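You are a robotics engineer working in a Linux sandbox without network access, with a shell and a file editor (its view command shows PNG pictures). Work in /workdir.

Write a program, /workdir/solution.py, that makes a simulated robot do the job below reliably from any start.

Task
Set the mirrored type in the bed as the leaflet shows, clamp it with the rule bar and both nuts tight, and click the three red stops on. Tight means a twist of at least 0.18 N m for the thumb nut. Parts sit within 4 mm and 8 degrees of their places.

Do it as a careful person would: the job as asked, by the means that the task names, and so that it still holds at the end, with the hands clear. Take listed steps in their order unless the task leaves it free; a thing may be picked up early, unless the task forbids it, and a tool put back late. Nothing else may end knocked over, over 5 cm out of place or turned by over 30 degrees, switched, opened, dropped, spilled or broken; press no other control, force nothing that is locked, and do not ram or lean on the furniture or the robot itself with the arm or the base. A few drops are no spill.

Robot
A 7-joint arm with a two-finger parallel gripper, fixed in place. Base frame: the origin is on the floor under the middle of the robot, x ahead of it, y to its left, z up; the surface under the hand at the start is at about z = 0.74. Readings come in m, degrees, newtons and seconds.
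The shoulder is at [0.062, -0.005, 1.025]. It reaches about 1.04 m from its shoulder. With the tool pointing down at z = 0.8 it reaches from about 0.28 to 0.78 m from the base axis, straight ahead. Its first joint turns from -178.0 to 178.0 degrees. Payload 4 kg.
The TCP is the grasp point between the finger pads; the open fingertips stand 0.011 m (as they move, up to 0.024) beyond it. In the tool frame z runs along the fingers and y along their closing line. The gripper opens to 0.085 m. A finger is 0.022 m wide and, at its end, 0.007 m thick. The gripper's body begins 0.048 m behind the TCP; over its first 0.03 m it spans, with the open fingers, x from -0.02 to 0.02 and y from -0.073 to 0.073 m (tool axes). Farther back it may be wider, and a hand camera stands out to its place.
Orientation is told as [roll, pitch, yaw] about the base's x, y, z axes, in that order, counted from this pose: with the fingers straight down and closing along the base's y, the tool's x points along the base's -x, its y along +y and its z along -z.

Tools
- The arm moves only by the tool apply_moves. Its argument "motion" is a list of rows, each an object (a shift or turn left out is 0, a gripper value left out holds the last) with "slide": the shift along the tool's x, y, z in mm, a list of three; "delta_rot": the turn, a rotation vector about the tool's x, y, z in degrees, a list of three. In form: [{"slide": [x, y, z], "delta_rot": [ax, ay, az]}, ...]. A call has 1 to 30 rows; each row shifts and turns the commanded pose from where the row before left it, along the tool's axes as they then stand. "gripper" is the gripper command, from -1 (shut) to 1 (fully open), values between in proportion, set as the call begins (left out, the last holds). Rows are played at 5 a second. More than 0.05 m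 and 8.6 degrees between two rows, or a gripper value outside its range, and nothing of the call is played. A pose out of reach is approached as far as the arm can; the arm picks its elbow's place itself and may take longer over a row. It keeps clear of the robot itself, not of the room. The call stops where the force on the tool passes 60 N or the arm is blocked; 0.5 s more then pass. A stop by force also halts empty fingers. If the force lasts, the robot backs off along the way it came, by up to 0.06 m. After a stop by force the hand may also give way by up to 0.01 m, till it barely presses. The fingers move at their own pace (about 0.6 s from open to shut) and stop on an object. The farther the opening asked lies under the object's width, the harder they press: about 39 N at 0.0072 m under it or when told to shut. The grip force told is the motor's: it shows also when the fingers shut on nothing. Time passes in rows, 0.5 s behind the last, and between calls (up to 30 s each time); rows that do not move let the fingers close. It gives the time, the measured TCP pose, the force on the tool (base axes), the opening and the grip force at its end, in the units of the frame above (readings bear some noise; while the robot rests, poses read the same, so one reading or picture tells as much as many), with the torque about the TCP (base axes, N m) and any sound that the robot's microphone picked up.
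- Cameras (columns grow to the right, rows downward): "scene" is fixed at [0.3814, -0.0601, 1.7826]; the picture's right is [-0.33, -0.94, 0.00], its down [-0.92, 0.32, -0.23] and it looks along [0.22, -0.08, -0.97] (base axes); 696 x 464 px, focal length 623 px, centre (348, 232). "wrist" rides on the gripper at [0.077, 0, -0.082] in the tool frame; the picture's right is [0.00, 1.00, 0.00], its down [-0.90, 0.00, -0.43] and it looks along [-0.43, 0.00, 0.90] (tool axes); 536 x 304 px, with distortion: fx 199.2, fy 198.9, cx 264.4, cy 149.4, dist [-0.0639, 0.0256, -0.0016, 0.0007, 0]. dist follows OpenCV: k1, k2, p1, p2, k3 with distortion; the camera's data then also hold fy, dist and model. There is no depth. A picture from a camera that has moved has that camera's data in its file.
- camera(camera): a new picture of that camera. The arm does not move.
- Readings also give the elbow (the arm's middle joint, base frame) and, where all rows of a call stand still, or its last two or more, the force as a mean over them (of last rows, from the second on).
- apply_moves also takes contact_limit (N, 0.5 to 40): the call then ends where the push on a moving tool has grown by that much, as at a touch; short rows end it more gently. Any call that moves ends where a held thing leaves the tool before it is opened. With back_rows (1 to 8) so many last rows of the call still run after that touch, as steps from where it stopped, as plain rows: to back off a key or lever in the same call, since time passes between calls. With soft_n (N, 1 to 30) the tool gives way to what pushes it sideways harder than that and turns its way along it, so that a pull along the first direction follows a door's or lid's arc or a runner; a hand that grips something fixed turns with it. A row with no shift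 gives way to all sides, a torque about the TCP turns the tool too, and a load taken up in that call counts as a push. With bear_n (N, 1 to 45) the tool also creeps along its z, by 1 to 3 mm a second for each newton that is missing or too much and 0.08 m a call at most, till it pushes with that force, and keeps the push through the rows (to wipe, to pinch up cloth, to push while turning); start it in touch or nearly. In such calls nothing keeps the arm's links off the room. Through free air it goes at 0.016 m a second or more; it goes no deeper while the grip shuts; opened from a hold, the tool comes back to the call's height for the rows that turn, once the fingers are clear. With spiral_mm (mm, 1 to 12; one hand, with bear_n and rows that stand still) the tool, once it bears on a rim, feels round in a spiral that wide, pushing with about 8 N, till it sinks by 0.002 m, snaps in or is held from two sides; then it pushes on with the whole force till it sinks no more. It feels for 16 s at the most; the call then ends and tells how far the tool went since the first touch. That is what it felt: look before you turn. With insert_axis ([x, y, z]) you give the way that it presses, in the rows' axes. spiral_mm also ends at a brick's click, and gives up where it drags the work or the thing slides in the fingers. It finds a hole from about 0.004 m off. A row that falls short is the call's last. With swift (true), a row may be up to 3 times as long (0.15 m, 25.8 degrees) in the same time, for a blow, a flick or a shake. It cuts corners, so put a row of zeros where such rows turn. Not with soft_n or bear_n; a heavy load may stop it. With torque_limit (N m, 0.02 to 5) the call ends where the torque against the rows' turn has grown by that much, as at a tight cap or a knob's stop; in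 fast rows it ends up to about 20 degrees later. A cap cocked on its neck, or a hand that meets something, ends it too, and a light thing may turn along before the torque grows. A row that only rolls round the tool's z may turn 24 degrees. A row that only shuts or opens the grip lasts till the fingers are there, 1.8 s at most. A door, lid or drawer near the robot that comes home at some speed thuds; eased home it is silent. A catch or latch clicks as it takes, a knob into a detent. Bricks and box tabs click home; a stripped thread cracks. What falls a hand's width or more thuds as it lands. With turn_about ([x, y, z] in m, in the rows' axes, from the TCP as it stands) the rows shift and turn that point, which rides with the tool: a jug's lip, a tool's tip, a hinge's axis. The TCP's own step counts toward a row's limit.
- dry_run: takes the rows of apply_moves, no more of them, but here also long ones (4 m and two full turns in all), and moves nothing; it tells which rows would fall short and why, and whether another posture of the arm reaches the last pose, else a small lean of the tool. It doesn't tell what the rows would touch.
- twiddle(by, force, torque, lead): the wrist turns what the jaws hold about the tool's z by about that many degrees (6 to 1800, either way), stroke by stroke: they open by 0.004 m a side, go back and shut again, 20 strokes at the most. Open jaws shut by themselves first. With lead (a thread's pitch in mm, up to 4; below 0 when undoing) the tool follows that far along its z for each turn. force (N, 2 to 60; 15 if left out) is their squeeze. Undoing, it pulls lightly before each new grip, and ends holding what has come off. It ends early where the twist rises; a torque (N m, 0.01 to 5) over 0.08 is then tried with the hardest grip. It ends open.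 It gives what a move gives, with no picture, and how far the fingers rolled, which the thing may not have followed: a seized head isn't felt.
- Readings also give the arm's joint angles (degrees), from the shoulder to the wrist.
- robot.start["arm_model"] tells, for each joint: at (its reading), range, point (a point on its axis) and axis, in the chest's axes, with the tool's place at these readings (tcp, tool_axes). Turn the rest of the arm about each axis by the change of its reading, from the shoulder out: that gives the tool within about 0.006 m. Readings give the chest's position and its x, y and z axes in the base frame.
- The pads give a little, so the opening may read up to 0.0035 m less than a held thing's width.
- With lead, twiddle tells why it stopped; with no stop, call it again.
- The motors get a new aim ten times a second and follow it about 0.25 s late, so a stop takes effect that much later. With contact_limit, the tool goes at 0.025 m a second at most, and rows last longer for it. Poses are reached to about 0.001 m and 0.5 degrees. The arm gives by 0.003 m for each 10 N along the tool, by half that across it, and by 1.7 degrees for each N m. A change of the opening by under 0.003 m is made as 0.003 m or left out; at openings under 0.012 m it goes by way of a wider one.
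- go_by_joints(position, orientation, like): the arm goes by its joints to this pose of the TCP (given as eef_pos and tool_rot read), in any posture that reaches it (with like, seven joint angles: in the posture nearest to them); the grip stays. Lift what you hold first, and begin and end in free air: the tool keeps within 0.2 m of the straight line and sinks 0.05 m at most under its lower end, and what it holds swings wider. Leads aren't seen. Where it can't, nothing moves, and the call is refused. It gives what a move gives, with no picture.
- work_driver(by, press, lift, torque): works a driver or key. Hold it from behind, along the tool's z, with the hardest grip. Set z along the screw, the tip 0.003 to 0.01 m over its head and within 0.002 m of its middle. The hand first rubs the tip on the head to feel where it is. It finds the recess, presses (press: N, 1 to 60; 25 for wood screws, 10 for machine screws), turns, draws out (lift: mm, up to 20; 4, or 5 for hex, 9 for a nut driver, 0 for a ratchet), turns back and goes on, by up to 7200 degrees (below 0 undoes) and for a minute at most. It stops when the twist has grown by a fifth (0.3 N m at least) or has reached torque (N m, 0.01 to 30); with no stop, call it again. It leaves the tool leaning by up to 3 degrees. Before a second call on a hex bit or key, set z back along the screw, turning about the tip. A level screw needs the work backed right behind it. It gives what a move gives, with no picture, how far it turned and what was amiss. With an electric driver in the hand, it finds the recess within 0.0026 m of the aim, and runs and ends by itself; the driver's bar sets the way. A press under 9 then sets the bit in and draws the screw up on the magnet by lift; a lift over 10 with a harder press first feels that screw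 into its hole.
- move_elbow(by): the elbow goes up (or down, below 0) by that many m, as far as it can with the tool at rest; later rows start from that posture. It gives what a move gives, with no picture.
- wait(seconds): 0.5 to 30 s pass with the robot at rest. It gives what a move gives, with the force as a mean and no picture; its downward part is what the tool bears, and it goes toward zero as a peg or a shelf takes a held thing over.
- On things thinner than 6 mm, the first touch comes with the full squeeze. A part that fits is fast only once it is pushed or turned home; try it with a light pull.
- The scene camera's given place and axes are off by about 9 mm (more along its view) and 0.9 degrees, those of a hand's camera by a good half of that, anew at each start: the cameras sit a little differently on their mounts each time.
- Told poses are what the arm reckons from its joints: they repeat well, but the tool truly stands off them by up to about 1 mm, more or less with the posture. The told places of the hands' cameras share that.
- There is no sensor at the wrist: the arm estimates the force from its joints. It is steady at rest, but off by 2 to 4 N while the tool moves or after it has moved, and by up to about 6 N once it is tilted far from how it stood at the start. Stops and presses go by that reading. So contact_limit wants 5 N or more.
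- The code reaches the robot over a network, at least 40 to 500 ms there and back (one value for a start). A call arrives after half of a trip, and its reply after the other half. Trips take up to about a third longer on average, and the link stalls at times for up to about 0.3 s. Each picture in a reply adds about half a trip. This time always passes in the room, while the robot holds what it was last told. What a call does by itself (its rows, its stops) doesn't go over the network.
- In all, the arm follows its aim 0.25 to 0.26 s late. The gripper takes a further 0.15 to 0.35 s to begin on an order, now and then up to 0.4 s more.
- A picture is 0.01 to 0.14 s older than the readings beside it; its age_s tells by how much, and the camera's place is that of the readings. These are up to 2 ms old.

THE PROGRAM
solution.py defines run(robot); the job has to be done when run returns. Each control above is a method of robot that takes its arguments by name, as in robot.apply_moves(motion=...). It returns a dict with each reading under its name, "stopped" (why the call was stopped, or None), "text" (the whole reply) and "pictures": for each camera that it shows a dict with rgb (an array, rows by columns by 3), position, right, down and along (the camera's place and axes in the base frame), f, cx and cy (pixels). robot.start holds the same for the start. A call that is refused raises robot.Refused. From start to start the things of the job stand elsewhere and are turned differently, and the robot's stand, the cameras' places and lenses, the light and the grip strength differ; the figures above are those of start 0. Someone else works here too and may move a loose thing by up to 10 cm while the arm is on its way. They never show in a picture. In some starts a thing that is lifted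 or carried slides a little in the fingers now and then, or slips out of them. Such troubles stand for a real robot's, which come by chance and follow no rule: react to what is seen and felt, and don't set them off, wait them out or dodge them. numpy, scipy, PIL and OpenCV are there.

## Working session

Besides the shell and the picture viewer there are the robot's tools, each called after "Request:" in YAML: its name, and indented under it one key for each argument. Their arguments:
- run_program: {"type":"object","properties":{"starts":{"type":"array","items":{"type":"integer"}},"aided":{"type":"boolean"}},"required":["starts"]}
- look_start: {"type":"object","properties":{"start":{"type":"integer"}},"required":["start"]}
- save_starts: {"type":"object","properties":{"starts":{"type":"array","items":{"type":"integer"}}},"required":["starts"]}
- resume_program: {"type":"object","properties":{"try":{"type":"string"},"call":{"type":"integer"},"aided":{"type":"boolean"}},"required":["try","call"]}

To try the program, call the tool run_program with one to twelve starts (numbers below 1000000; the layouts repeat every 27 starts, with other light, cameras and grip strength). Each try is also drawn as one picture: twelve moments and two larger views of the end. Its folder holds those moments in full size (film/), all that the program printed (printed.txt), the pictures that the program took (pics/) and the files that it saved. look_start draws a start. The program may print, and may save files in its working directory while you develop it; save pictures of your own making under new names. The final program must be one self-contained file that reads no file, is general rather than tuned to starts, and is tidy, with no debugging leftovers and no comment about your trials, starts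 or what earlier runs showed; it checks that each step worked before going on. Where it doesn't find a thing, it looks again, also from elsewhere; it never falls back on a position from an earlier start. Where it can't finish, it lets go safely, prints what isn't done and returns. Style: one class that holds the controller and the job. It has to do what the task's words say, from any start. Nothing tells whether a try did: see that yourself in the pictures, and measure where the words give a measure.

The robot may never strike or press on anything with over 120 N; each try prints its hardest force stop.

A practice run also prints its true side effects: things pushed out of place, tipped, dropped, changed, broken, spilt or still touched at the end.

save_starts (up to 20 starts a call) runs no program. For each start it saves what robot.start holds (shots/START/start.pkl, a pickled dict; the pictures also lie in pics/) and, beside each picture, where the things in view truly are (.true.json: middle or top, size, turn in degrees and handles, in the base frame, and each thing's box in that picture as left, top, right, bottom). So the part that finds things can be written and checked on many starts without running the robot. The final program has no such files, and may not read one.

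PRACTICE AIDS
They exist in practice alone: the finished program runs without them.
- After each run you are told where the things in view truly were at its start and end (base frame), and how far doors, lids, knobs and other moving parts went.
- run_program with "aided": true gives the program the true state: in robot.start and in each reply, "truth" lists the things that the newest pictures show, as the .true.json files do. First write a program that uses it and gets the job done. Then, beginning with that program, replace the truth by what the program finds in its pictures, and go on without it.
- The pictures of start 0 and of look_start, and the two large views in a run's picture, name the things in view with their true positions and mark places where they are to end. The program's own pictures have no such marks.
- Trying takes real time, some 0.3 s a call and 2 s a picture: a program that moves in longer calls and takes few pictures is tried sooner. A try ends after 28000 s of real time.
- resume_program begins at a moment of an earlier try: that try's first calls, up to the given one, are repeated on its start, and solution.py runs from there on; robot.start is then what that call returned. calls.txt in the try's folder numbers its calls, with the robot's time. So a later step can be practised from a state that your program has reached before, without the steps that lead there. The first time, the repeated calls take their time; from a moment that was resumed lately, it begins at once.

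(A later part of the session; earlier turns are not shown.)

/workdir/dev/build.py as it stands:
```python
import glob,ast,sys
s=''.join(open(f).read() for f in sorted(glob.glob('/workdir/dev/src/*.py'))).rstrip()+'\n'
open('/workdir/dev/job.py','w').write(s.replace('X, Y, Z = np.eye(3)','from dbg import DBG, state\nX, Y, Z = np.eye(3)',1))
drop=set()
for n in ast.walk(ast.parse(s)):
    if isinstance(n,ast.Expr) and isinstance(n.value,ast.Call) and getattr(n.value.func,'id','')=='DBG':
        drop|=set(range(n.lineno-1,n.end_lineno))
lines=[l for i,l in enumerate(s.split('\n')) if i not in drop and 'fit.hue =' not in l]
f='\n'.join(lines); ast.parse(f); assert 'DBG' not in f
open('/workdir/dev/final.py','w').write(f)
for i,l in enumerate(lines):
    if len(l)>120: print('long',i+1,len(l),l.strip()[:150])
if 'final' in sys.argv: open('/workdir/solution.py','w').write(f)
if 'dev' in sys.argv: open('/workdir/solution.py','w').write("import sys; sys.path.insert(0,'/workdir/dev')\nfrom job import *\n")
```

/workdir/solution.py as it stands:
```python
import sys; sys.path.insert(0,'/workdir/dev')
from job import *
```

Request:
run_program:
  starts: [213,214,215,216,217,218,219,220,221,222,223,224]

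```text
start 213: the program ran to its end; ended at 1707 s after 707 calls; force stops 0; side effects: none; picture: runs/035_start213/film.png
truly, at the start (base frame, m): type bed middle [0.553, -0.075, 0.764], turned -90.0 degrees; letter n block middle [0.596, 0.145, 0.761], turned -90.0 degrees; letter i block middle [0.5, 0.159, 0.761], turned 138.0 degrees; letter g block middle [0.638, -0.274, 0.761], turned -25.0 degrees; letter h block middle [0.675, 0.191, 0.761], turned 147.0 degrees; letter t block middle [0.668, 0.077, 0.761], turned -130.0 degrees; star block middle [0.744, 0.123, 0.757], turned 99.0 degrees; letter o block middle [0.513, 0.09, 0.761], turned -90.0 degrees; letter w block middle [0.557, 0.259, 0.758], turned -24.0 degrees; letter l block middle [0.491, 0.222, 0.761], turned 89.0 degrees; moon block middle [0.691, 0.267, 0.751], turned -55.0 degrees; brass rule bar middle [0.712, -0.217, 0.762], turned -79.0 degrees; thumb nut middle [0.452, -0.329, 0.751], turned 49.0 degrees; thumb nut middle [0.581, -0.384, 0.754], turned 36.0 degrees; lay stop middle [0.651, -0.364, 0.756], turned 101.0 degrees; lay stop middle [0.53, -0.312, 0.756], turned -142.0 degrees
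truly, at the end (base frame, m): type bed middle [0.554, -0.076, 0.764], turned -90.0 degrees; letter n block middle [0.59, -0.119, 0.768], turned -90.0 degrees; letter i block middle [0.589, -0.099, 0.768], turned -90.0 degrees; letter g block middle [0.59, -0.081, 0.768], turned -90.0 degrees; letter h block middle [0.59, -0.056, 0.768], turned 90.0 degrees; letter t block middle [0.59, -0.033, 0.769], turned -90.0 degrees; star block middle [0.518, -0.123, 0.768], turned -90.0 degrees; letter o block middle [0.518, -0.102, 0.768], turned -90.0 degrees; letter w block middle [0.518, -0.071, 0.768], turned -90.0 degrees; letter l block middle [0.518, -0.045, 0.769], turned -90.0 degrees; moon block middle [0.518, -0.028, 0.769], turned -90.0 degrees; brass rule bar middle [0.554, -0.076, 0.771], turned -90.0 degrees; thumb nut middle [0.553, -0.168, 0.773], turned 2.0 degrees; thumb nut middle [0.554, 0.016, 0.773], turned 120.0 degrees; lay stop middle [0.482, -0.111, 0.772], turned -3.0 degrees; lay stop middle [0.482, -0.039, 0.772], turned -85.0 degrees
The type is set and clamped, and the stops are on.

start 214: the program ran to its end; ended at 1738 s after 749 calls; force stops 0; side effects: none; picture: runs/035_start214/film.png
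truly, at the start (base frame, m): type bed middle [0.484, 0.2, 0.764], turned 16.0 degrees; letter n block middle [0.504, 0.56, 0.756], turned 85.0 degrees; letter i block middle [0.59, 0.472, 0.761], turned -93.0 degrees; letter g block middle [0.605, -0.123, 0.752], turned 164.0 degrees; letter h block middle [0.678, 0.445, 0.761], turned -90.0 degrees; letter t block middle [0.568, 0.562, 0.757], turned 145.0 degrees; star block middle [0.766, 0.15, 0.752], turned 169.0 degrees; letter o block middle [0.593, 0.423, 0.761], turned 47.0 degrees; letter w block middle [0.738, 0.565, 0.752], turned 141.0 degrees; letter l block middle [0.529, 0.449, 0.761], turned 76.0 degrees; moon block middle [0.471, 0.412, 0.761], turned -124.0 degrees; brass rule bar middle [0.675, 0.148, 0.764], turned 98.0 degrees; thumb nut middle [0.546, -0.086, 0.754], turned -120.0 degrees; thumb nut middle [0.642, -0.055, 0.754], turned -141.0 degrees; lay stop middle [0.467, -0.065, 0.756], turned 137.0 degrees; lay stop middle [0.46, -0.003, 0.756], turned 86.0 degrees
truly, at the end (base frame, m): type bed middle [0.485, 0.201, 0.764], turned 15.0 degrees; letter n block middle [0.516, 0.247, 0.768], turned 15.0 degrees; letter i block middle [0.498, 0.242, 0.768], turned -165.0 degrees; letter g block middle [0.48, 0.237, 0.768], turned 15.0 degrees; letter h block middle [0.456, 0.23, 0.769], turned 15.0 degrees; letter t block middle [0.434, 0.224, 0.769], turned 15.0 degrees; star block middle [0.54, 0.18, 0.768], turned 15.0 degrees; letter o block middle [0.52, 0.174, 0.768], turned 15.0 degrees; letter w block middle [0.49, 0.166, 0.768], turned 15.0 degrees; letter l block middle [0.465, 0.159, 0.769], turned 15.0 degrees; moon block middle [0.449, 0.154, 0.769], turned 15.0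 degrees; brass rule bar middle [0.485, 0.202, 0.771], turned 15.0 degrees; thumb nut middle [0.573, 0.225, 0.773], turned 51.0 degrees; thumb nut middle [0.396, 0.176, 0.773], turned -56.0 degrees; lay stop middle [0.469, 0.122, 0.772], turned 99.0 degrees; lay stop middle [0.538, 0.141, 0.772], turned -50.0 degrees
The type is set and clamped, and the stops are on.

start 215: the program ran to its end; ended at 1886 s after 879 calls; force stops 0; side effects: none; picture: runs/035_start215/film.png
truly, at the start (base frame, m): type bed middle [0.603, 0.075, 0.764], turned -90.0 degrees; letter n block middle [0.612, 0.421, 0.752], turned -99.0 degrees; letter i block middle [0.536, 0.358, 0.761], turned 37.0 degrees; letter g block middle [0.62, -0.082, 0.761], turned -44.0 degrees; letter h block middle [0.728, 0.295, 0.761], turned -90.0 degrees; letter t block middle [0.79, 0.411, 0.757], turned 161.0 degrees; star block middle [0.728, 0.178, 0.761], turned -2.0 degrees; letter o block middle [0.668, 0.286, 0.761], turned 25.0 degrees; letter w block middle [0.728, 0.355, 0.761], turned -90.0 degrees; letter l block middle [0.656, 0.224, 0.761], turned 128.0 degrees; moon block middle [0.683, 0.421, 0.752], turned -104.0 degrees; brass rule bar middle [0.8, 0.076, 0.749], turned -90.0 degrees; thumb nut middle [0.698, -0.1, 0.754], turned -97.0 degrees; thumb nut middle [0.661, -0.207, 0.754], turned 118.0 degrees; lay stop middle [0.725, -0.258, 0.747], turned -22.0 degrees; lay stop middle [0.712, -0.226, 0.756], turned -117.0 degrees
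truly, at the end (base frame, m): type bed middle [0.604, 0.075, 0.764], turned -90.0 degrees; letter n block middle [0.64, 0.032, 0.768], turned 90.0 degrees; letter i block middle [0.64, 0.051, 0.768], turned 90.0 degrees; letter g block middle [0.64, 0.07, 0.768], turned -90.0 degrees; letter h block middle [0.64, 0.095, 0.769], turned 90.0 degrees; letter t block middle [0.64, 0.118, 0.769], turned -90.0 degrees; star block middle [0.569, 0.027, 0.768], turned -90.0 degrees; letter o block middle [0.569, 0.048, 0.768], turned -90.0 degrees; letter w block middle [0.568, 0.079, 0.769], turned -90.0 degrees; letter l block middle [0.568, 0.105, 0.769], turned -90.0 degrees; moon block middle [0.568, 0.122, 0.769], turned -91.0 degrees; brass rule bar middle [0.605, 0.075, 0.771], turned -90.0 degrees; thumb nut middle [0.604, -0.017, 0.773], turned 66.0 degrees; thumb nut middle [0.604, 0.167, 0.773], turned 13.0 degrees; lay stop middle [0.532, 0.039, 0.772], turned -24.0 degrees; lay stop middle [0.532, 0.111, 0.772], turned -4.0 degrees
The type is set and clamped, and the stops are on.

start 216: the program ran to its end; ended at 1527 s after 733 calls; force stops 0; side effects: none; picture: runs/035_start216/film.png
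truly, at the start (base frame, m): type bed middle [0.553, -0.075, 0.764], turned -90.0 degrees; letter n block middle [0.658, 0.128, 0.761], turned -95.0 degrees; letter i block middle [0.513, 0.2, 0.761], turned -90.0 degrees; letter g block middle [0.673, -0.429, 0.752], turned 68.0 degrees; letter h block middle [0.548, 0.259, 0.757], turned -144.0 degrees; letter t block middle [0.565, 0.13, 0.761], turned -166.0 degrees; star block middle [0.796, 0.094, 0.752], turned 166.0 degrees; letter o block middle [0.447, 0.149, 0.758], turned 55.0 degrees; letter w block middle [0.714, 0.27, 0.752], turned -69.0 degrees; letter l block middle [0.736, 0.192, 0.758], turned 87.0 degrees; moon block middle [0.612, 0.22, 0.761], turned 80.0 degrees; brass rule bar middle [0.7, -0.051, 0.766], turned 88.0 degrees; thumb nut middle [0.51, -0.415, 0.745], turned 35.0 degrees; thumb nut middle [0.629, -0.424, 0.745], turned -3.0 degrees; lay stop middle [0.635, -0.294, 0.756], turned 135.0 degrees; lay stop middle [0.489, -0.278, 0.756], turned 88.0 degrees
truly, at the end (base frame, m): type bed middle [0.554, -0.075, 0.764], turned -90.0 degrees; letter n block middle [0.589, -0.119, 0.768], turned 90.0 degrees; letter i block middle [0.59, -0.099, 0.768], turned -90.0 degrees; letter g block middle [0.59, -0.081, 0.768], turned -90.0 degrees; letter h block middle [0.59, -0.056, 0.768], turned 90.0 degrees; letter t block middle [0.59, -0.033, 0.769], turned -90.0 degrees; star block middle [0.518, -0.123, 0.768], turned -90.0 degrees; letter o block middle [0.518, -0.102, 0.768], turned 90.0 degrees; letter w block middle [0.518, -0.071, 0.768], turned -90.0 degrees; letter l block middle [0.518, -0.045, 0.769], turned -90.0 degrees; moon block middle [0.518, -0.028, 0.769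], turned -90.0 degrees; brass rule bar middle [0.554, -0.076, 0.771], turned -90.0 degrees; thumb nut middle [0.554, -0.167, 0.773], turned -110.0 degrees; thumb nut middle [0.554, 0.017, 0.773], turned -82.0 degrees; lay stop middle [0.482, -0.111, 0.772], turned -71.0 degrees; lay stop middle [0.609, 0.002, 0.772], turned -166.0 degrees
The type is set and clamped, and the stops are on.

start 217: the program ran to its end; ended at 1447 s after 740 calls; force stops 0; side effects: none; picture: runs/035_start217/film.png
truly, at the start (base frame, m): type bed middle [0.553, 0.125, 0.764], turned -90.0 degrees; letter n block middle [0.594, 0.38, 0.761], turned 141.0 degrees; letter i block middle [0.646, 0.289, 0.761], turned 95.0 degrees; letter g block middle [0.689, -0.149, 0.761], turned -136.0 degrees; letter h block middle [0.487, 0.294, 0.761], turned -90.0 degrees; letter t block middle [0.594, 0.464, 0.756], turned -9.0 degrees; star block middle [0.734, 0.322, 0.759], turned -93.0 degrees; letter o block middle [0.598, 0.285, 0.761], turned 3.0 degrees; letter w block middle [0.703, 0.378, 0.761], turned -136.0 degrees; letter l block middle [0.53, 0.469, 0.752], turned 155.0 degrees; moon block middle [0.477, 0.344, 0.761], turned 7.0 degrees; brass rule bar middle [0.739, 0.11, 0.758], turned -94.0 degrees; thumb nut middle [0.555, -0.105, 0.754], turned -81.0 degrees; thumb nut middle [0.464, -0.048, 0.754], turned 163.0 degrees; lay stop middle [0.501, -0.071, 0.756], turned -151.0 degrees; lay stop middle [0.55, -0.028, 0.756], turned 57.0 degrees
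truly, at the end (base frame, m): type bed middle [0.554, 0.125, 0.764], turned -90.0 degrees; letter n block middle [0.589, 0.082, 0.768], turned 90.0 degrees; letter i block middle [0.589, 0.101, 0.768], turned -90.0 degrees; letter g block middle [0.59, 0.12, 0.768], turned -90.0 degrees; letter h block middle [0.59, 0.144, 0.769], turned -90.0 degrees; letter t block middle [0.59, 0.168, 0.769], turned -90.0 degrees; star block middle [0.518, 0.077, 0.768], turned -90.0 degrees; letter o block middle [0.518, 0.098, 0.768], turned 90.0 degrees; letter w block middle [0.518, 0.129, 0.769], turned -90.0 degrees; letter l block middle [0.518, 0.155, 0.769], turned -90.0 degrees; moon block middle [0.518, 0.172, 0.769], turned -90.0 degrees; brass rule bar middle [0.554, 0.125, 0.771], turned -90.0 degrees; thumb nut middle [0.554, 0.217, 0.773], turned -15.0 degrees; thumb nut middle [0.554, 0.033, 0.773], turned -130.0 degrees; lay stop middle [0.482, 0.089, 0.772], turned -22.0 degrees; lay stop middle [0.609, 0.203, 0.772], turned -141.0 degrees
The type is set and clamped, and the stops are on.

start 218: the program ran to its end; ended at 1568 s after 811 calls; force stops 0; side effects: none; picture: runs/035_start218/film.png
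truly, at the start (base frame, m): type bed middle [0.603, 0.125, 0.764], turned -90.0 degrees; letter n block middle [0.646, 0.345, 0.761], turned -90.0 degrees; letter i block middle [0.573, 0.305, 0.761], turned -2.0 degrees; letter g block middle [0.735, -0.211, 0.757], turned -37.0 degrees; letter h block middle [0.707, 0.345, 0.761], turned 18.0 degrees; letter t block middle [0.646, 0.29, 0.761], turned 90.0 degrees; star block middle [0.765, -0.031, 0.761], turned 63.0 degrees; letter o block middle [0.551, 0.463, 0.757], turned -44.0 degrees; letter w block middle [0.764, 0.418, 0.761], turned -78.0 degrees; letter l block middle [0.653, 0.426, 0.761], turned -117.0 degrees; moon block middle [0.519, 0.293, 0.761], turned 76.0 degrees; brass rule bar middle [0.805, 0.207, 0.749], turned -92.0 degrees; thumb nut middle [0.595, -0.066, 0.754], turned 140.0 degrees; thumb nut middle [0.691, -0.109, 0.754], turned -179.0 degrees; lay stop middle [0.522, -0.11, 0.756], turned 103.0 degrees; lay stop middle [0.658, -0.19, 0.756], turned 102.0 degrees
truly, at the end (base frame, m): type bed middle [0.604, 0.125, 0.764], turned -90.0 degrees; letter n block middle [0.64, 0.082, 0.768], turned 90.0 degrees; letter i block middle [0.64, 0.102, 0.768], turned -90.0 degrees; letter g block middle [0.64, 0.12, 0.768], turned -90.0 degrees; letter h block middle [0.64, 0.145, 0.768], turned -90.0 degrees; letter t block middle [0.64, 0.168, 0.769], turned -90.0 degrees; star block middle [0.568, 0.078, 0.768], turned -90.0 degrees; letter o block middle [0.569, 0.099, 0.768], turned 90.0 degrees; letter w block middle [0.569, 0.13, 0.768], turned -90.0 degrees; letter l block middle [0.568, 0.156, 0.769], turned -90.0 degrees; moon block middle [0.569, 0.173, 0.769], turned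 -90.0 degrees; brass rule bar middle [0.605, 0.126, 0.771], turned -90.0 degrees; thumb nut middle [0.605, 0.217, 0.773], turned 75.0 degrees; thumb nut middle [0.604, 0.033, 0.773], turned 147.0 degrees; lay stop middle [0.66, 0.203, 0.772], turned 121.0 degrees; lay stop middle [0.532, 0.09, 0.772], turned -156.0 degrees
The type is set and clamped, and the stops are on.

start 219: the program ran to its end; ended at 1760 s after 781 calls; force stops 0; side effects: none; picture: runs/035_start219/film.png
truly, at the start (base frame, m): type bed middle [0.484, 0.119, 0.764], turned 8.0 degrees; letter n block middle [0.58, 0.286, 0.761], turned -142.0 degrees; letter i block middle [0.701, 0.374, 0.761], turned 2.0 degrees; letter g block middle [0.497, -0.078, 0.761], turned -180.0 degrees; letter h block middle [0.735, 0.478, 0.752], turned 178.0 degrees; letter t block middle [0.663, 0.384, 0.761], turned 160.0 degrees; star block middle [0.762, 0.213, 0.752], turned -125.0 degrees; letter o block middle [0.468, 0.298, 0.761], turned 110.0 degrees; letter w block middle [0.622, 0.467, 0.756], turned 58.0 degrees; letter l block middle [0.654, 0.322, 0.761], turned -159.0 degrees; moon block middle [0.493, 0.438, 0.761], turned -49.0 degrees; brass rule bar middle [0.732, 0.062, 0.762], turned -99.0 degrees; thumb nut middle [0.518, -0.127, 0.754], turned -102.0 degrees; thumb nut middle [0.65, -0.148, 0.754], turned -19.0 degrees; lay stop middle [0.632, 0.215, 0.756], turned -132.0 degrees; lay stop middle [0.651, -0.022, 0.756], turned 147.0 degrees
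truly, at the end (base frame, m): type bed middle [0.485, 0.119, 0.764], turned 8.0 degrees; letter n block middle [0.523, 0.161, 0.768], turned -172.0 degrees; letter i block middle [0.504, 0.158, 0.768], turned 8.0 degrees; letter g block middle [0.485, 0.156, 0.768], turned 8.0 degrees; letter h block middle [0.461, 0.153, 0.768], turned 8.0 degrees; letter t block middle [0.438, 0.149, 0.769], turned 8.0 degrees; star block middle [0.538, 0.091, 0.768], turned 8.0 degrees; letter o block middle [0.517, 0.088, 0.768], turned -172.0 degrees; letter w block middle [0.487, 0.084, 0.768], turned 8.0 degrees; letter l block middle [0.46, 0.08, 0.768], turned 8.0 degrees; moon block middle [0.444, 0.077, 0.769], turned 8.0 degrees; brass rule bar middle [0.486, 0.12, 0.771], turned -172.0 degrees; thumb nut middle [0.577, 0.132, 0.773], turned -12.0 degrees; thumb nut middle [0.394, 0.106, 0.773], turned -53.0 degrees; lay stop middle [0.531, 0.053, 0.772], turned -24.0 degrees; lay stop middle [0.46, 0.043, 0.772], turned 114.0 degrees
The type is set and clamped, and the stops are on.

start 220: the program ran to its end; ended at 1589 s after 681 calls; force stops 0; side effects: none; picture: runs/035_start220/film.png
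truly, at the start (base frame, m): type bed middle [0.562, 0.039, 0.764], turned 100.0 degrees; letter n block middle [0.57, 0.371, 0.752], turned -76.0 degrees; letter i block middle [0.648, 0.314, 0.761], turned -106.0 degrees; letter g block middle [0.686, -0.252, 0.761], turned -91.0 degrees; letter h block middle [0.634, 0.223, 0.761], turned -89.0 degrees; letter t block middle [0.582, 0.295, 0.761], turned -91.0 degrees; star block middle [0.759, -0.004, 0.752], turned 177.0 degrees; letter o block middle [0.447, 0.23, 0.758], turned -128.0 degrees; letter w block middle [0.739, 0.343, 0.757], turned -162.0 degrees; letter l block middle [0.655, 0.369, 0.752], turned -142.0 degrees; moon block middle [0.642, 0.27, 0.761], turned -45.0 degrees; brass rule bar middle [0.701, 0.025, 0.766], turned -90.0 degrees; thumb nut middle [0.492, -0.285, 0.754], turned -106.0 degrees; thumb nut middle [0.466, -0.192, 0.754], turned 135.0 degrees; lay stop middle [0.534, -0.307, 0.747], turned -93.0 degrees; lay stop middle [0.607, -0.165, 0.756], turned -40.0 degrees
truly, at the end (base frame, m): type bed middle [0.563, 0.04, 0.764], turned 100.0 degrees; letter n block middle [0.52, 0.076, 0.768], turned -80.0 degrees; letter i block middle [0.523, 0.057, 0.768], turned -80.0 degrees; letter g block middle [0.527, 0.038, 0.768], turned 100.0 degrees; letter h block middle [0.531, 0.014, 0.769], turned 100.0 degrees; letter t block middle [0.535, -0.009, 0.769], turned 100.0 degrees; star block middle [0.59, 0.093, 0.768], turned 100.0 degrees; letter o block middle [0.593, 0.072, 0.768], turned 100.0 degrees; letter w block middle [0.599, 0.042, 0.769], turned 100.0 degrees; letter l block middle [0.603, 0.015, 0.769], turned 100.0 degrees; moon block middle [0.606, -0.001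, 0.769], turned 100.0 degrees; brass rule bar middle [0.562, 0.04, 0.771], turned -80.0 degrees; thumb nut middle [0.579, -0.051, 0.773], turned -81.0 degrees; thumb nut middle [0.547, 0.13, 0.773], turned 119.0 degrees; lay stop middle [0.628, 0.087, 0.772], turned 176.0 degrees; lay stop middle [0.522, -0.047, 0.772], turned 92.0 degrees
The type is set and clamped, and the stops are on.

start 221: the program ran to its end; ended at 1511 s after 730 calls; force stops 0; side effects: none; picture: runs/035_start221/film.png
truly, at the start (base frame, m): type bed middle [0.581, 0.186, 0.764], turned 161.0 degrees; letter n block middle [0.567, 0.522, 0.752], turned -119.0 degrees; letter i block middle [0.67, 0.519, 0.752], turned -62.0 degrees; letter g block middle [0.647, 0.023, 0.761], turned -70.0 degrees; letter h block middle [0.699, 0.344, 0.761], turned 30.0 degrees; letter t block middle [0.631, 0.38, 0.761], turned 145.0 degrees; star block middle [0.791, 0.334, 0.757], turned -72.0 degrees; letter o block middle [0.498, 0.341, 0.758], turned 126.0 degrees; letter w block middle [0.693, 0.42, 0.761], turned 168.0 degrees; letter l block middle [0.564, 0.454, 0.761], turned -3.0 degrees; moon block middle [0.509, 0.396, 0.761], turned -125.0 degrees; brass rule bar middle [0.751, 0.175, 0.766], turned -90.0 degrees; thumb nut middle [0.516, 0.014, 0.754], turned -5.0 degrees; thumb nut middle [0.598, -0.118, 0.754], turned 86.0 degrees; lay stop middle [0.703, -0.054, 0.756], turned 140.0 degrees; lay stop middle [0.488, -0.088, 0.747], turned -175.0 degrees
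truly, at the end (base frame, m): type bed middle [0.581, 0.187, 0.764], turned 161.0 degrees; letter n block middle [0.529, 0.167, 0.768], turned 161.0 degrees; letter i block middle [0.547, 0.16, 0.768], turned 161.0 degrees; letter g block middle [0.565, 0.154, 0.768], turned 161.0 degrees; letter h block middle [0.588, 0.146, 0.768], turned -19.0 degrees; letter t block middle [0.611, 0.139, 0.769], turned 161.0 degrees; star block middle [0.547, 0.236, 0.768], turned 161.0 degrees; letter o block middle [0.568, 0.229, 0.768], turned -19.0 degrees; letter w block middle [0.597, 0.219, 0.768], turned 161.0 degrees; letter l block middle [0.622, 0.211, 0.769], turned 161.0 degrees; moon block middle [0.638, 0.205, 0.769], turned 161.0 degrees; brass rule bar middle [0.581, 0.186, 0.771], turned -19.0 degrees; thumb nut middle [0.494, 0.217, 0.773], turned -132.0 degrees; thumb nut middle [0.668, 0.157, 0.773], turned 44.0 degrees; lay stop middle [0.637, 0.109, 0.772], turned 109.0 degrees; lay stop middle [0.571, 0.267, 0.772], turned -101.0 degrees
The type is set and clamped, and the stops are on.

start 222: the program ran to its end; ended at 1748 s after 757 calls; force stops 0; side effects: none; picture: runs/035_start222/film.png
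truly, at the start (base frame, m): type bed middle [0.461, 0.027, 0.764], turned -114.0 degrees; letter n block middle [0.699, 0.374, 0.752], turned 97.0 degrees; letter i block middle [0.463, 0.28, 0.761], turned 2.0 degrees; letter g block middle [0.477, -0.197, 0.761], turned -90.0 degrees; letter h block middle [0.647, 0.254, 0.761], turned 1.0 degrees; letter t block middle [0.572, 0.283, 0.761], turned 142.0 degrees; star block middle [0.725, 0.234, 0.761], turned -117.0 degrees; letter o block middle [0.524, 0.37, 0.752], turned 176.0 degrees; letter w block middle [0.588, 0.216, 0.761], turned 40.0 degrees; letter l block middle [0.591, 0.368, 0.749], turned 55.0 degrees; moon block middle [0.524, 0.222, 0.761], turned 119.0 degrees; brass rule bar middle [0.768, 0.052, 0.749], turned -100.0 degrees; thumb nut middle [0.606, -0.302, 0.751], turned -46.0 degrees; thumb nut middle [0.597, -0.22, 0.754], turned -128.0 degrees; lay stop middle [0.46, -0.15, 0.756], turned 108.0 degrees; lay stop middle [0.659, -0.168, 0.756], turned -172.0 degrees
truly, at the end (base frame, m): type bed middle [0.461, 0.027, 0.764], turned -115.0 degrees; letter n block middle [0.475, -0.027, 0.768], turned -115.0 degrees; letter i block middle [0.483, -0.009, 0.768], turned 65.0 degrees; letter g block middle [0.491, 0.007, 0.768], turned -115.0 degrees; letter h block middle [0.501, 0.03, 0.769], turned 65.0 degrees; letter t block middle [0.511, 0.051, 0.769], turned -115.0 degrees; star block middle [0.408, -0.001, 0.768], turned -115.0 degrees; letter o block middle [0.417, 0.018, 0.768], turned -115.0 degrees; letter w block middle [0.43, 0.046, 0.768], turned -115.0 degrees; letter l block middle [0.441, 0.07, 0.769], turned -115.0 degrees; moon block middle [0.448, 0.085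, 0.769], turned -115.0 degrees; brass rule bar middle [0.461, 0.027, 0.771], turned 65.0 degrees; thumb nut middle [0.5, 0.11, 0.773], turned 64.0 degrees; thumb nut middle [0.422, -0.056, 0.773], turned 156.0 degrees; lay stop middle [0.544, 0.074, 0.772], turned 112.0 degrees; lay stop middle [0.411, 0.09, 0.772], turned -31.0 degrees
The type is set and clamped, and the stops are on.

start 223: the program ran to its end; ended at 1602 s after 670 calls; force stops 0; side effects: none; picture: runs/035_start223/film.png
truly, at the start (base frame, m): type bed middle [0.56, 0.031, 0.764], turned 168.0 degrees; letter n block middle [0.708, 0.242, 0.761], turned -65.0 degrees; letter i block middle [0.59, 0.341, 0.761], turned 44.0 degrees; letter g block middle [0.673, -0.25, 0.761], turned -167.0 degrees; letter h block middle [0.544, 0.285, 0.761], turned -98.0 degrees; letter t block middle [0.699, 0.182, 0.761], turned 101.0 degrees; star block middle [0.822, -0.05, 0.752], turned -76.0 degrees; letter o block middle [0.637, 0.193, 0.761], turned 19.0 degrees; letter w block middle [0.755, 0.321, 0.761], turned 56.0 degrees; letter l block middle [0.542, 0.181, 0.761], turned -178.0 degrees; moon block middle [0.548, 0.353, 0.758], turned 0.0 degrees; brass rule bar middle [0.751, 0.025, 0.766], turned -90.0 degrees; thumb nut middle [0.565, -0.131, 0.754], turned 7.0 degrees; thumb nut middle [0.609, -0.118, 0.754], turned -47.0 degrees; lay stop middle [0.497, -0.237, 0.747], turned 162.0 degrees; lay stop middle [0.592, -0.195, 0.756], turned 147.0 degrees
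truly, at the end (base frame, m): type bed middle [0.56, 0.032, 0.764], turned 168.0 degrees; letter n block middle [0.51, 0.006, 0.768], turned 168.0 degrees; letter i block middle [0.529, 0.002, 0.768], turned -12.0 degrees; letter g block middle [0.547, -0.002, 0.768], turned 168.0 degrees; letter h block middle [0.571, -0.007, 0.768], turned 168.0 degrees; letter t block middle [0.594, -0.013, 0.769], turned 168.0 degrees; star block middle [0.521, 0.077, 0.768], turned 168.0 degrees; letter o block middle [0.542, 0.072, 0.768], turned -13.0 degrees; letter w block middle [0.572, 0.066, 0.768], turned 167.0 degrees; letter l block middle [0.598, 0.06, 0.768], turned 167.0 degrees; moon block middle [0.614, 0.057, 0.769], turned 167.0 degrees; brass rule bar middle [0.561, 0.031, 0.771], turned -13.0 degrees; thumb nut middle [0.65, 0.012, 0.773], turned -2.0 degrees; thumb nut middle [0.47, 0.052, 0.773], turned 159.0 degrees; lay stop middle [0.541, 0.11, 0.772], turned -106.0 degrees; lay stop middle [0.624, -0.039, 0.772], turned 163.0 degrees
The type is set and clamped, and the stops are on.

start 224: the program ran to its end; ended at 1694 s after 853 calls; force stops 0; side effects: none; picture: runs/035_start224/film.png
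truly, at the start (base frame, m): type bed middle [0.553, 0.025, 0.764], turned -90.0 degrees; letter n block middle [0.741, 0.347, 0.756], turned -162.0 degrees; letter i block middle [0.543, 0.257, 0.761], turned -46.0 degrees; letter g block middle [0.445, -0.217, 0.757], turned 110.0 degrees; letter h block middle [0.692, 0.274, 0.761], turned -27.0 degrees; letter t block middle [0.511, 0.196, 0.761], turned -52.0 degrees; star block middle [0.767, 0.108, 0.752], turned 11.0 degrees; letter o block middle [0.523, 0.359, 0.757], turned -35.0 degrees; letter w block middle [0.662, 0.188, 0.761], turned 36.0 degrees; letter l block middle [0.461, 0.261, 0.761], turned 166.0 degrees; moon block middle [0.658, 0.364, 0.756], turned 33.0 degrees; brass rule bar middle [0.729, -0.056, 0.763], turned -60.0 degrees; thumb nut middle [0.658, -0.133, 0.754], turned 66.0 degrees; thumb nut middle [0.667, -0.203, 0.754], turned -176.0 degrees; lay stop middle [0.494, -0.191, 0.756], turned -150.0 degrees; lay stop middle [0.599, -0.171, 0.756], turned -132.0 degrees
truly, at the end (base frame, m): type bed middle [0.554, 0.025, 0.764], turned -90.0 degrees; letter n block middle [0.59, -0.018, 0.768], turned -90.0 degrees; letter i block middle [0.59, 0.001, 0.768], turned 90.0 degrees; letter g block middle [0.59, 0.02, 0.768], turned -90.0 degrees; letter h block middle [0.59, 0.045, 0.768], turned -89.0 degrees; letter t block middle [0.59, 0.068, 0.769], turned -89.0 degrees; star block middle [0.518, -0.023, 0.768], turned -90.0 degrees; letter o block middle [0.518, -0.002, 0.768], turned -90.0 degrees; letter w block middle [0.518, 0.029, 0.768], turned -90.0 degrees; letter l block middle [0.518, 0.055, 0.769], turned -90.0 degrees; moon block middle [0.517, 0.072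, 0.769], turned -90.0 degrees; brass rule bar middle [0.554, 0.025, 0.771], turned -90.0 degrees; thumb nut middle [0.554, 0.117, 0.773], turned 54.0 degrees; thumb nut middle [0.554, -0.067, 0.773], turned 64.0 degrees; lay stop middle [0.482, -0.011, 0.772], turned -42.0 degrees; lay stop middle [0.482, 0.061, 0.772], turned -48.0 degrees
The type is set and clamped, and the stops are on.
```

```bash
cd /workdir/runs; cat > ../dev/near.sh <<'EOF'
#!/bin/bash
cd /workdir/runs; for d in $1_*; do echo "$d $(for k in dropped missed 'no way' seek regrasp spiral shove 'find bed' elbow gone twiddle; do n=$(grep -c "^$k" $d/dbg.txt); [ $n -gt 0 ] && echo -n "$k:$n "; done) lowered:$(grep -c '^lowered' $d/dbg.txt) maxpress:$(grep '^press' $d/dbg.txt | sed 's/^[^[]*\[\([^]]*\)\].*/\1/' | awk '{print $3}' | sort -n | tail -1)"; done
EOF
chmod +x ../dev/near.sh; ../dev/near.sh 035; for d in 035_*; do grep '^twiddle 240\|^twiddle 480 0.2' $d/dbg.txt | sed 's/the twist at the wrist rose to the torque asked for/T/; s/\[.*\]//; s/twiddle [0-9]* //; s/None//g; s/\.0 / /' | tr -s ' ' | cut -c1-60 | tr '\n' '|'; echo; done
```

```text
035_start213 seek:1 regrasp:6 spiral:1 twiddle:12  lowered:16 maxpress:19.8
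035_start214 seek:1 regrasp:9 twiddle:15  lowered:16 maxpress:19.6
035_start215 dropped:4 seek:5 regrasp:12 spiral:1 gone:1 twiddle:12  lowered:16 maxpress:16.3
035_start216 regrasp:8 twiddle:12  lowered:16 maxpress:18.1
035_start217 seek:1 regrasp:9 spiral:2 twiddle:12  lowered:16 maxpress:19.9
035_start218 dropped:2 seek:2 regrasp:10 spiral:1 twiddle:12  lowered:16 maxpress:18.8
035_start219 dropped:2 seek:4 regrasp:11 spiral:1 twiddle:12  lowered:16 maxpress:15.9
035_start220 regrasp:5 twiddle:15  lowered:16 maxpress:15.2
035_start221 seek:1 regrasp:7 twiddle:12  lowered:16 maxpress:20.6
035_start222 seek:1 regrasp:9 spiral:1 find bed:1 twiddle:15  lowered:16 maxpress:16.
035_start223 regrasp:6 twiddle:12  lowered:16 maxpress:20.8
035_start224 dropped:1 seek:2 regrasp:10 spiral:2 twiddle:12  lowered:19 maxpress:15.7
0.2 321 T |0.2 186 T |0.36 2 T |0.36 50 T |0.36 2 T |0.36 50 T |
0.2 379 T |0.2 170 T |0.36 240 |0.23 12 T |0.36 240 |0.23 11 T |0.36 240 |0.23 12 T |0.36 223 T |
0.2 336 T |0.2 191 T |0.36 38 T |0.36 73 T |0.36 45 T |0.36 21 T |
0.2 346 T |0.2 147 T |0.36 11 T |0.36 200 T |0.36 12 T |0.36 11 T |
0.2 356 T |0.2 145 T |0.36 11 T |0.36 50 T |0.36 16 T |0.36 1 T |
0.2 366 T |0.2 193 T |0.36 38 T |0.36 187 T |0.36 22 T |0.36 2 T |
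0.2 374 T |0.2 178 T |0.36 11 T |0.36 230 T |0.36 12 T |0.36 11 T |
0.2 365 T |0.2 164 T |0.36 240 |0.23 2 T |0.36 240 |0.23 48 T |0.36 240 |0.23 2 T |0.36 73 T |
0.2 358 T |0.2 191 T |0.36 1 T |0.36 190 T |0.36 1 T |0.36 2 T |
0.2 365 T |0.2 186 T |0.36 240 |0.23 48 T |0.36 71 T |0.36 240 |0.23 1 T |0.36 240 |0.23 43 T |
0.2 399 T |0.2 191 T |0.36 0 T |0.36 202 T |0.36 1 T |0.36 22 T |
0.2 334 T |0.2 191 T |0.36 2 T |0.36 190 T |0.36 2 T |0.36 11 T |
```

```bash
cd /workdir/dev; python build.py final; python lint.py; cp ../solution.py /workdir/dev/final_036.py; head -20 ../solution.py
```

```text
unused fn run
unused method __init__
unused field None
1643 lines
"""Sets mirrored type in its bed, clamps it with the rule bar and two nuts, and clicks three stops on.

Things are found by fitting their edges to pictures of the hand camera, which is first calibrated
on the bed. Lengths are in mm, angles in degrees, and poses are 4 x 4 matrices in the base frame.
"""
import itertools
import re
from types import SimpleNamespace as Record

import cv2
import numpy as np
from numpy.lib.stride_tricks import sliding_window_view
from scipy.ndimage import gaussian_filter1d
from scipy.optimize import linprog
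from scipy.spatial.transform import Rotation

X, Y, Z = np.eye(3)


# ------------------------------------------------------------------------------------------ poses
```

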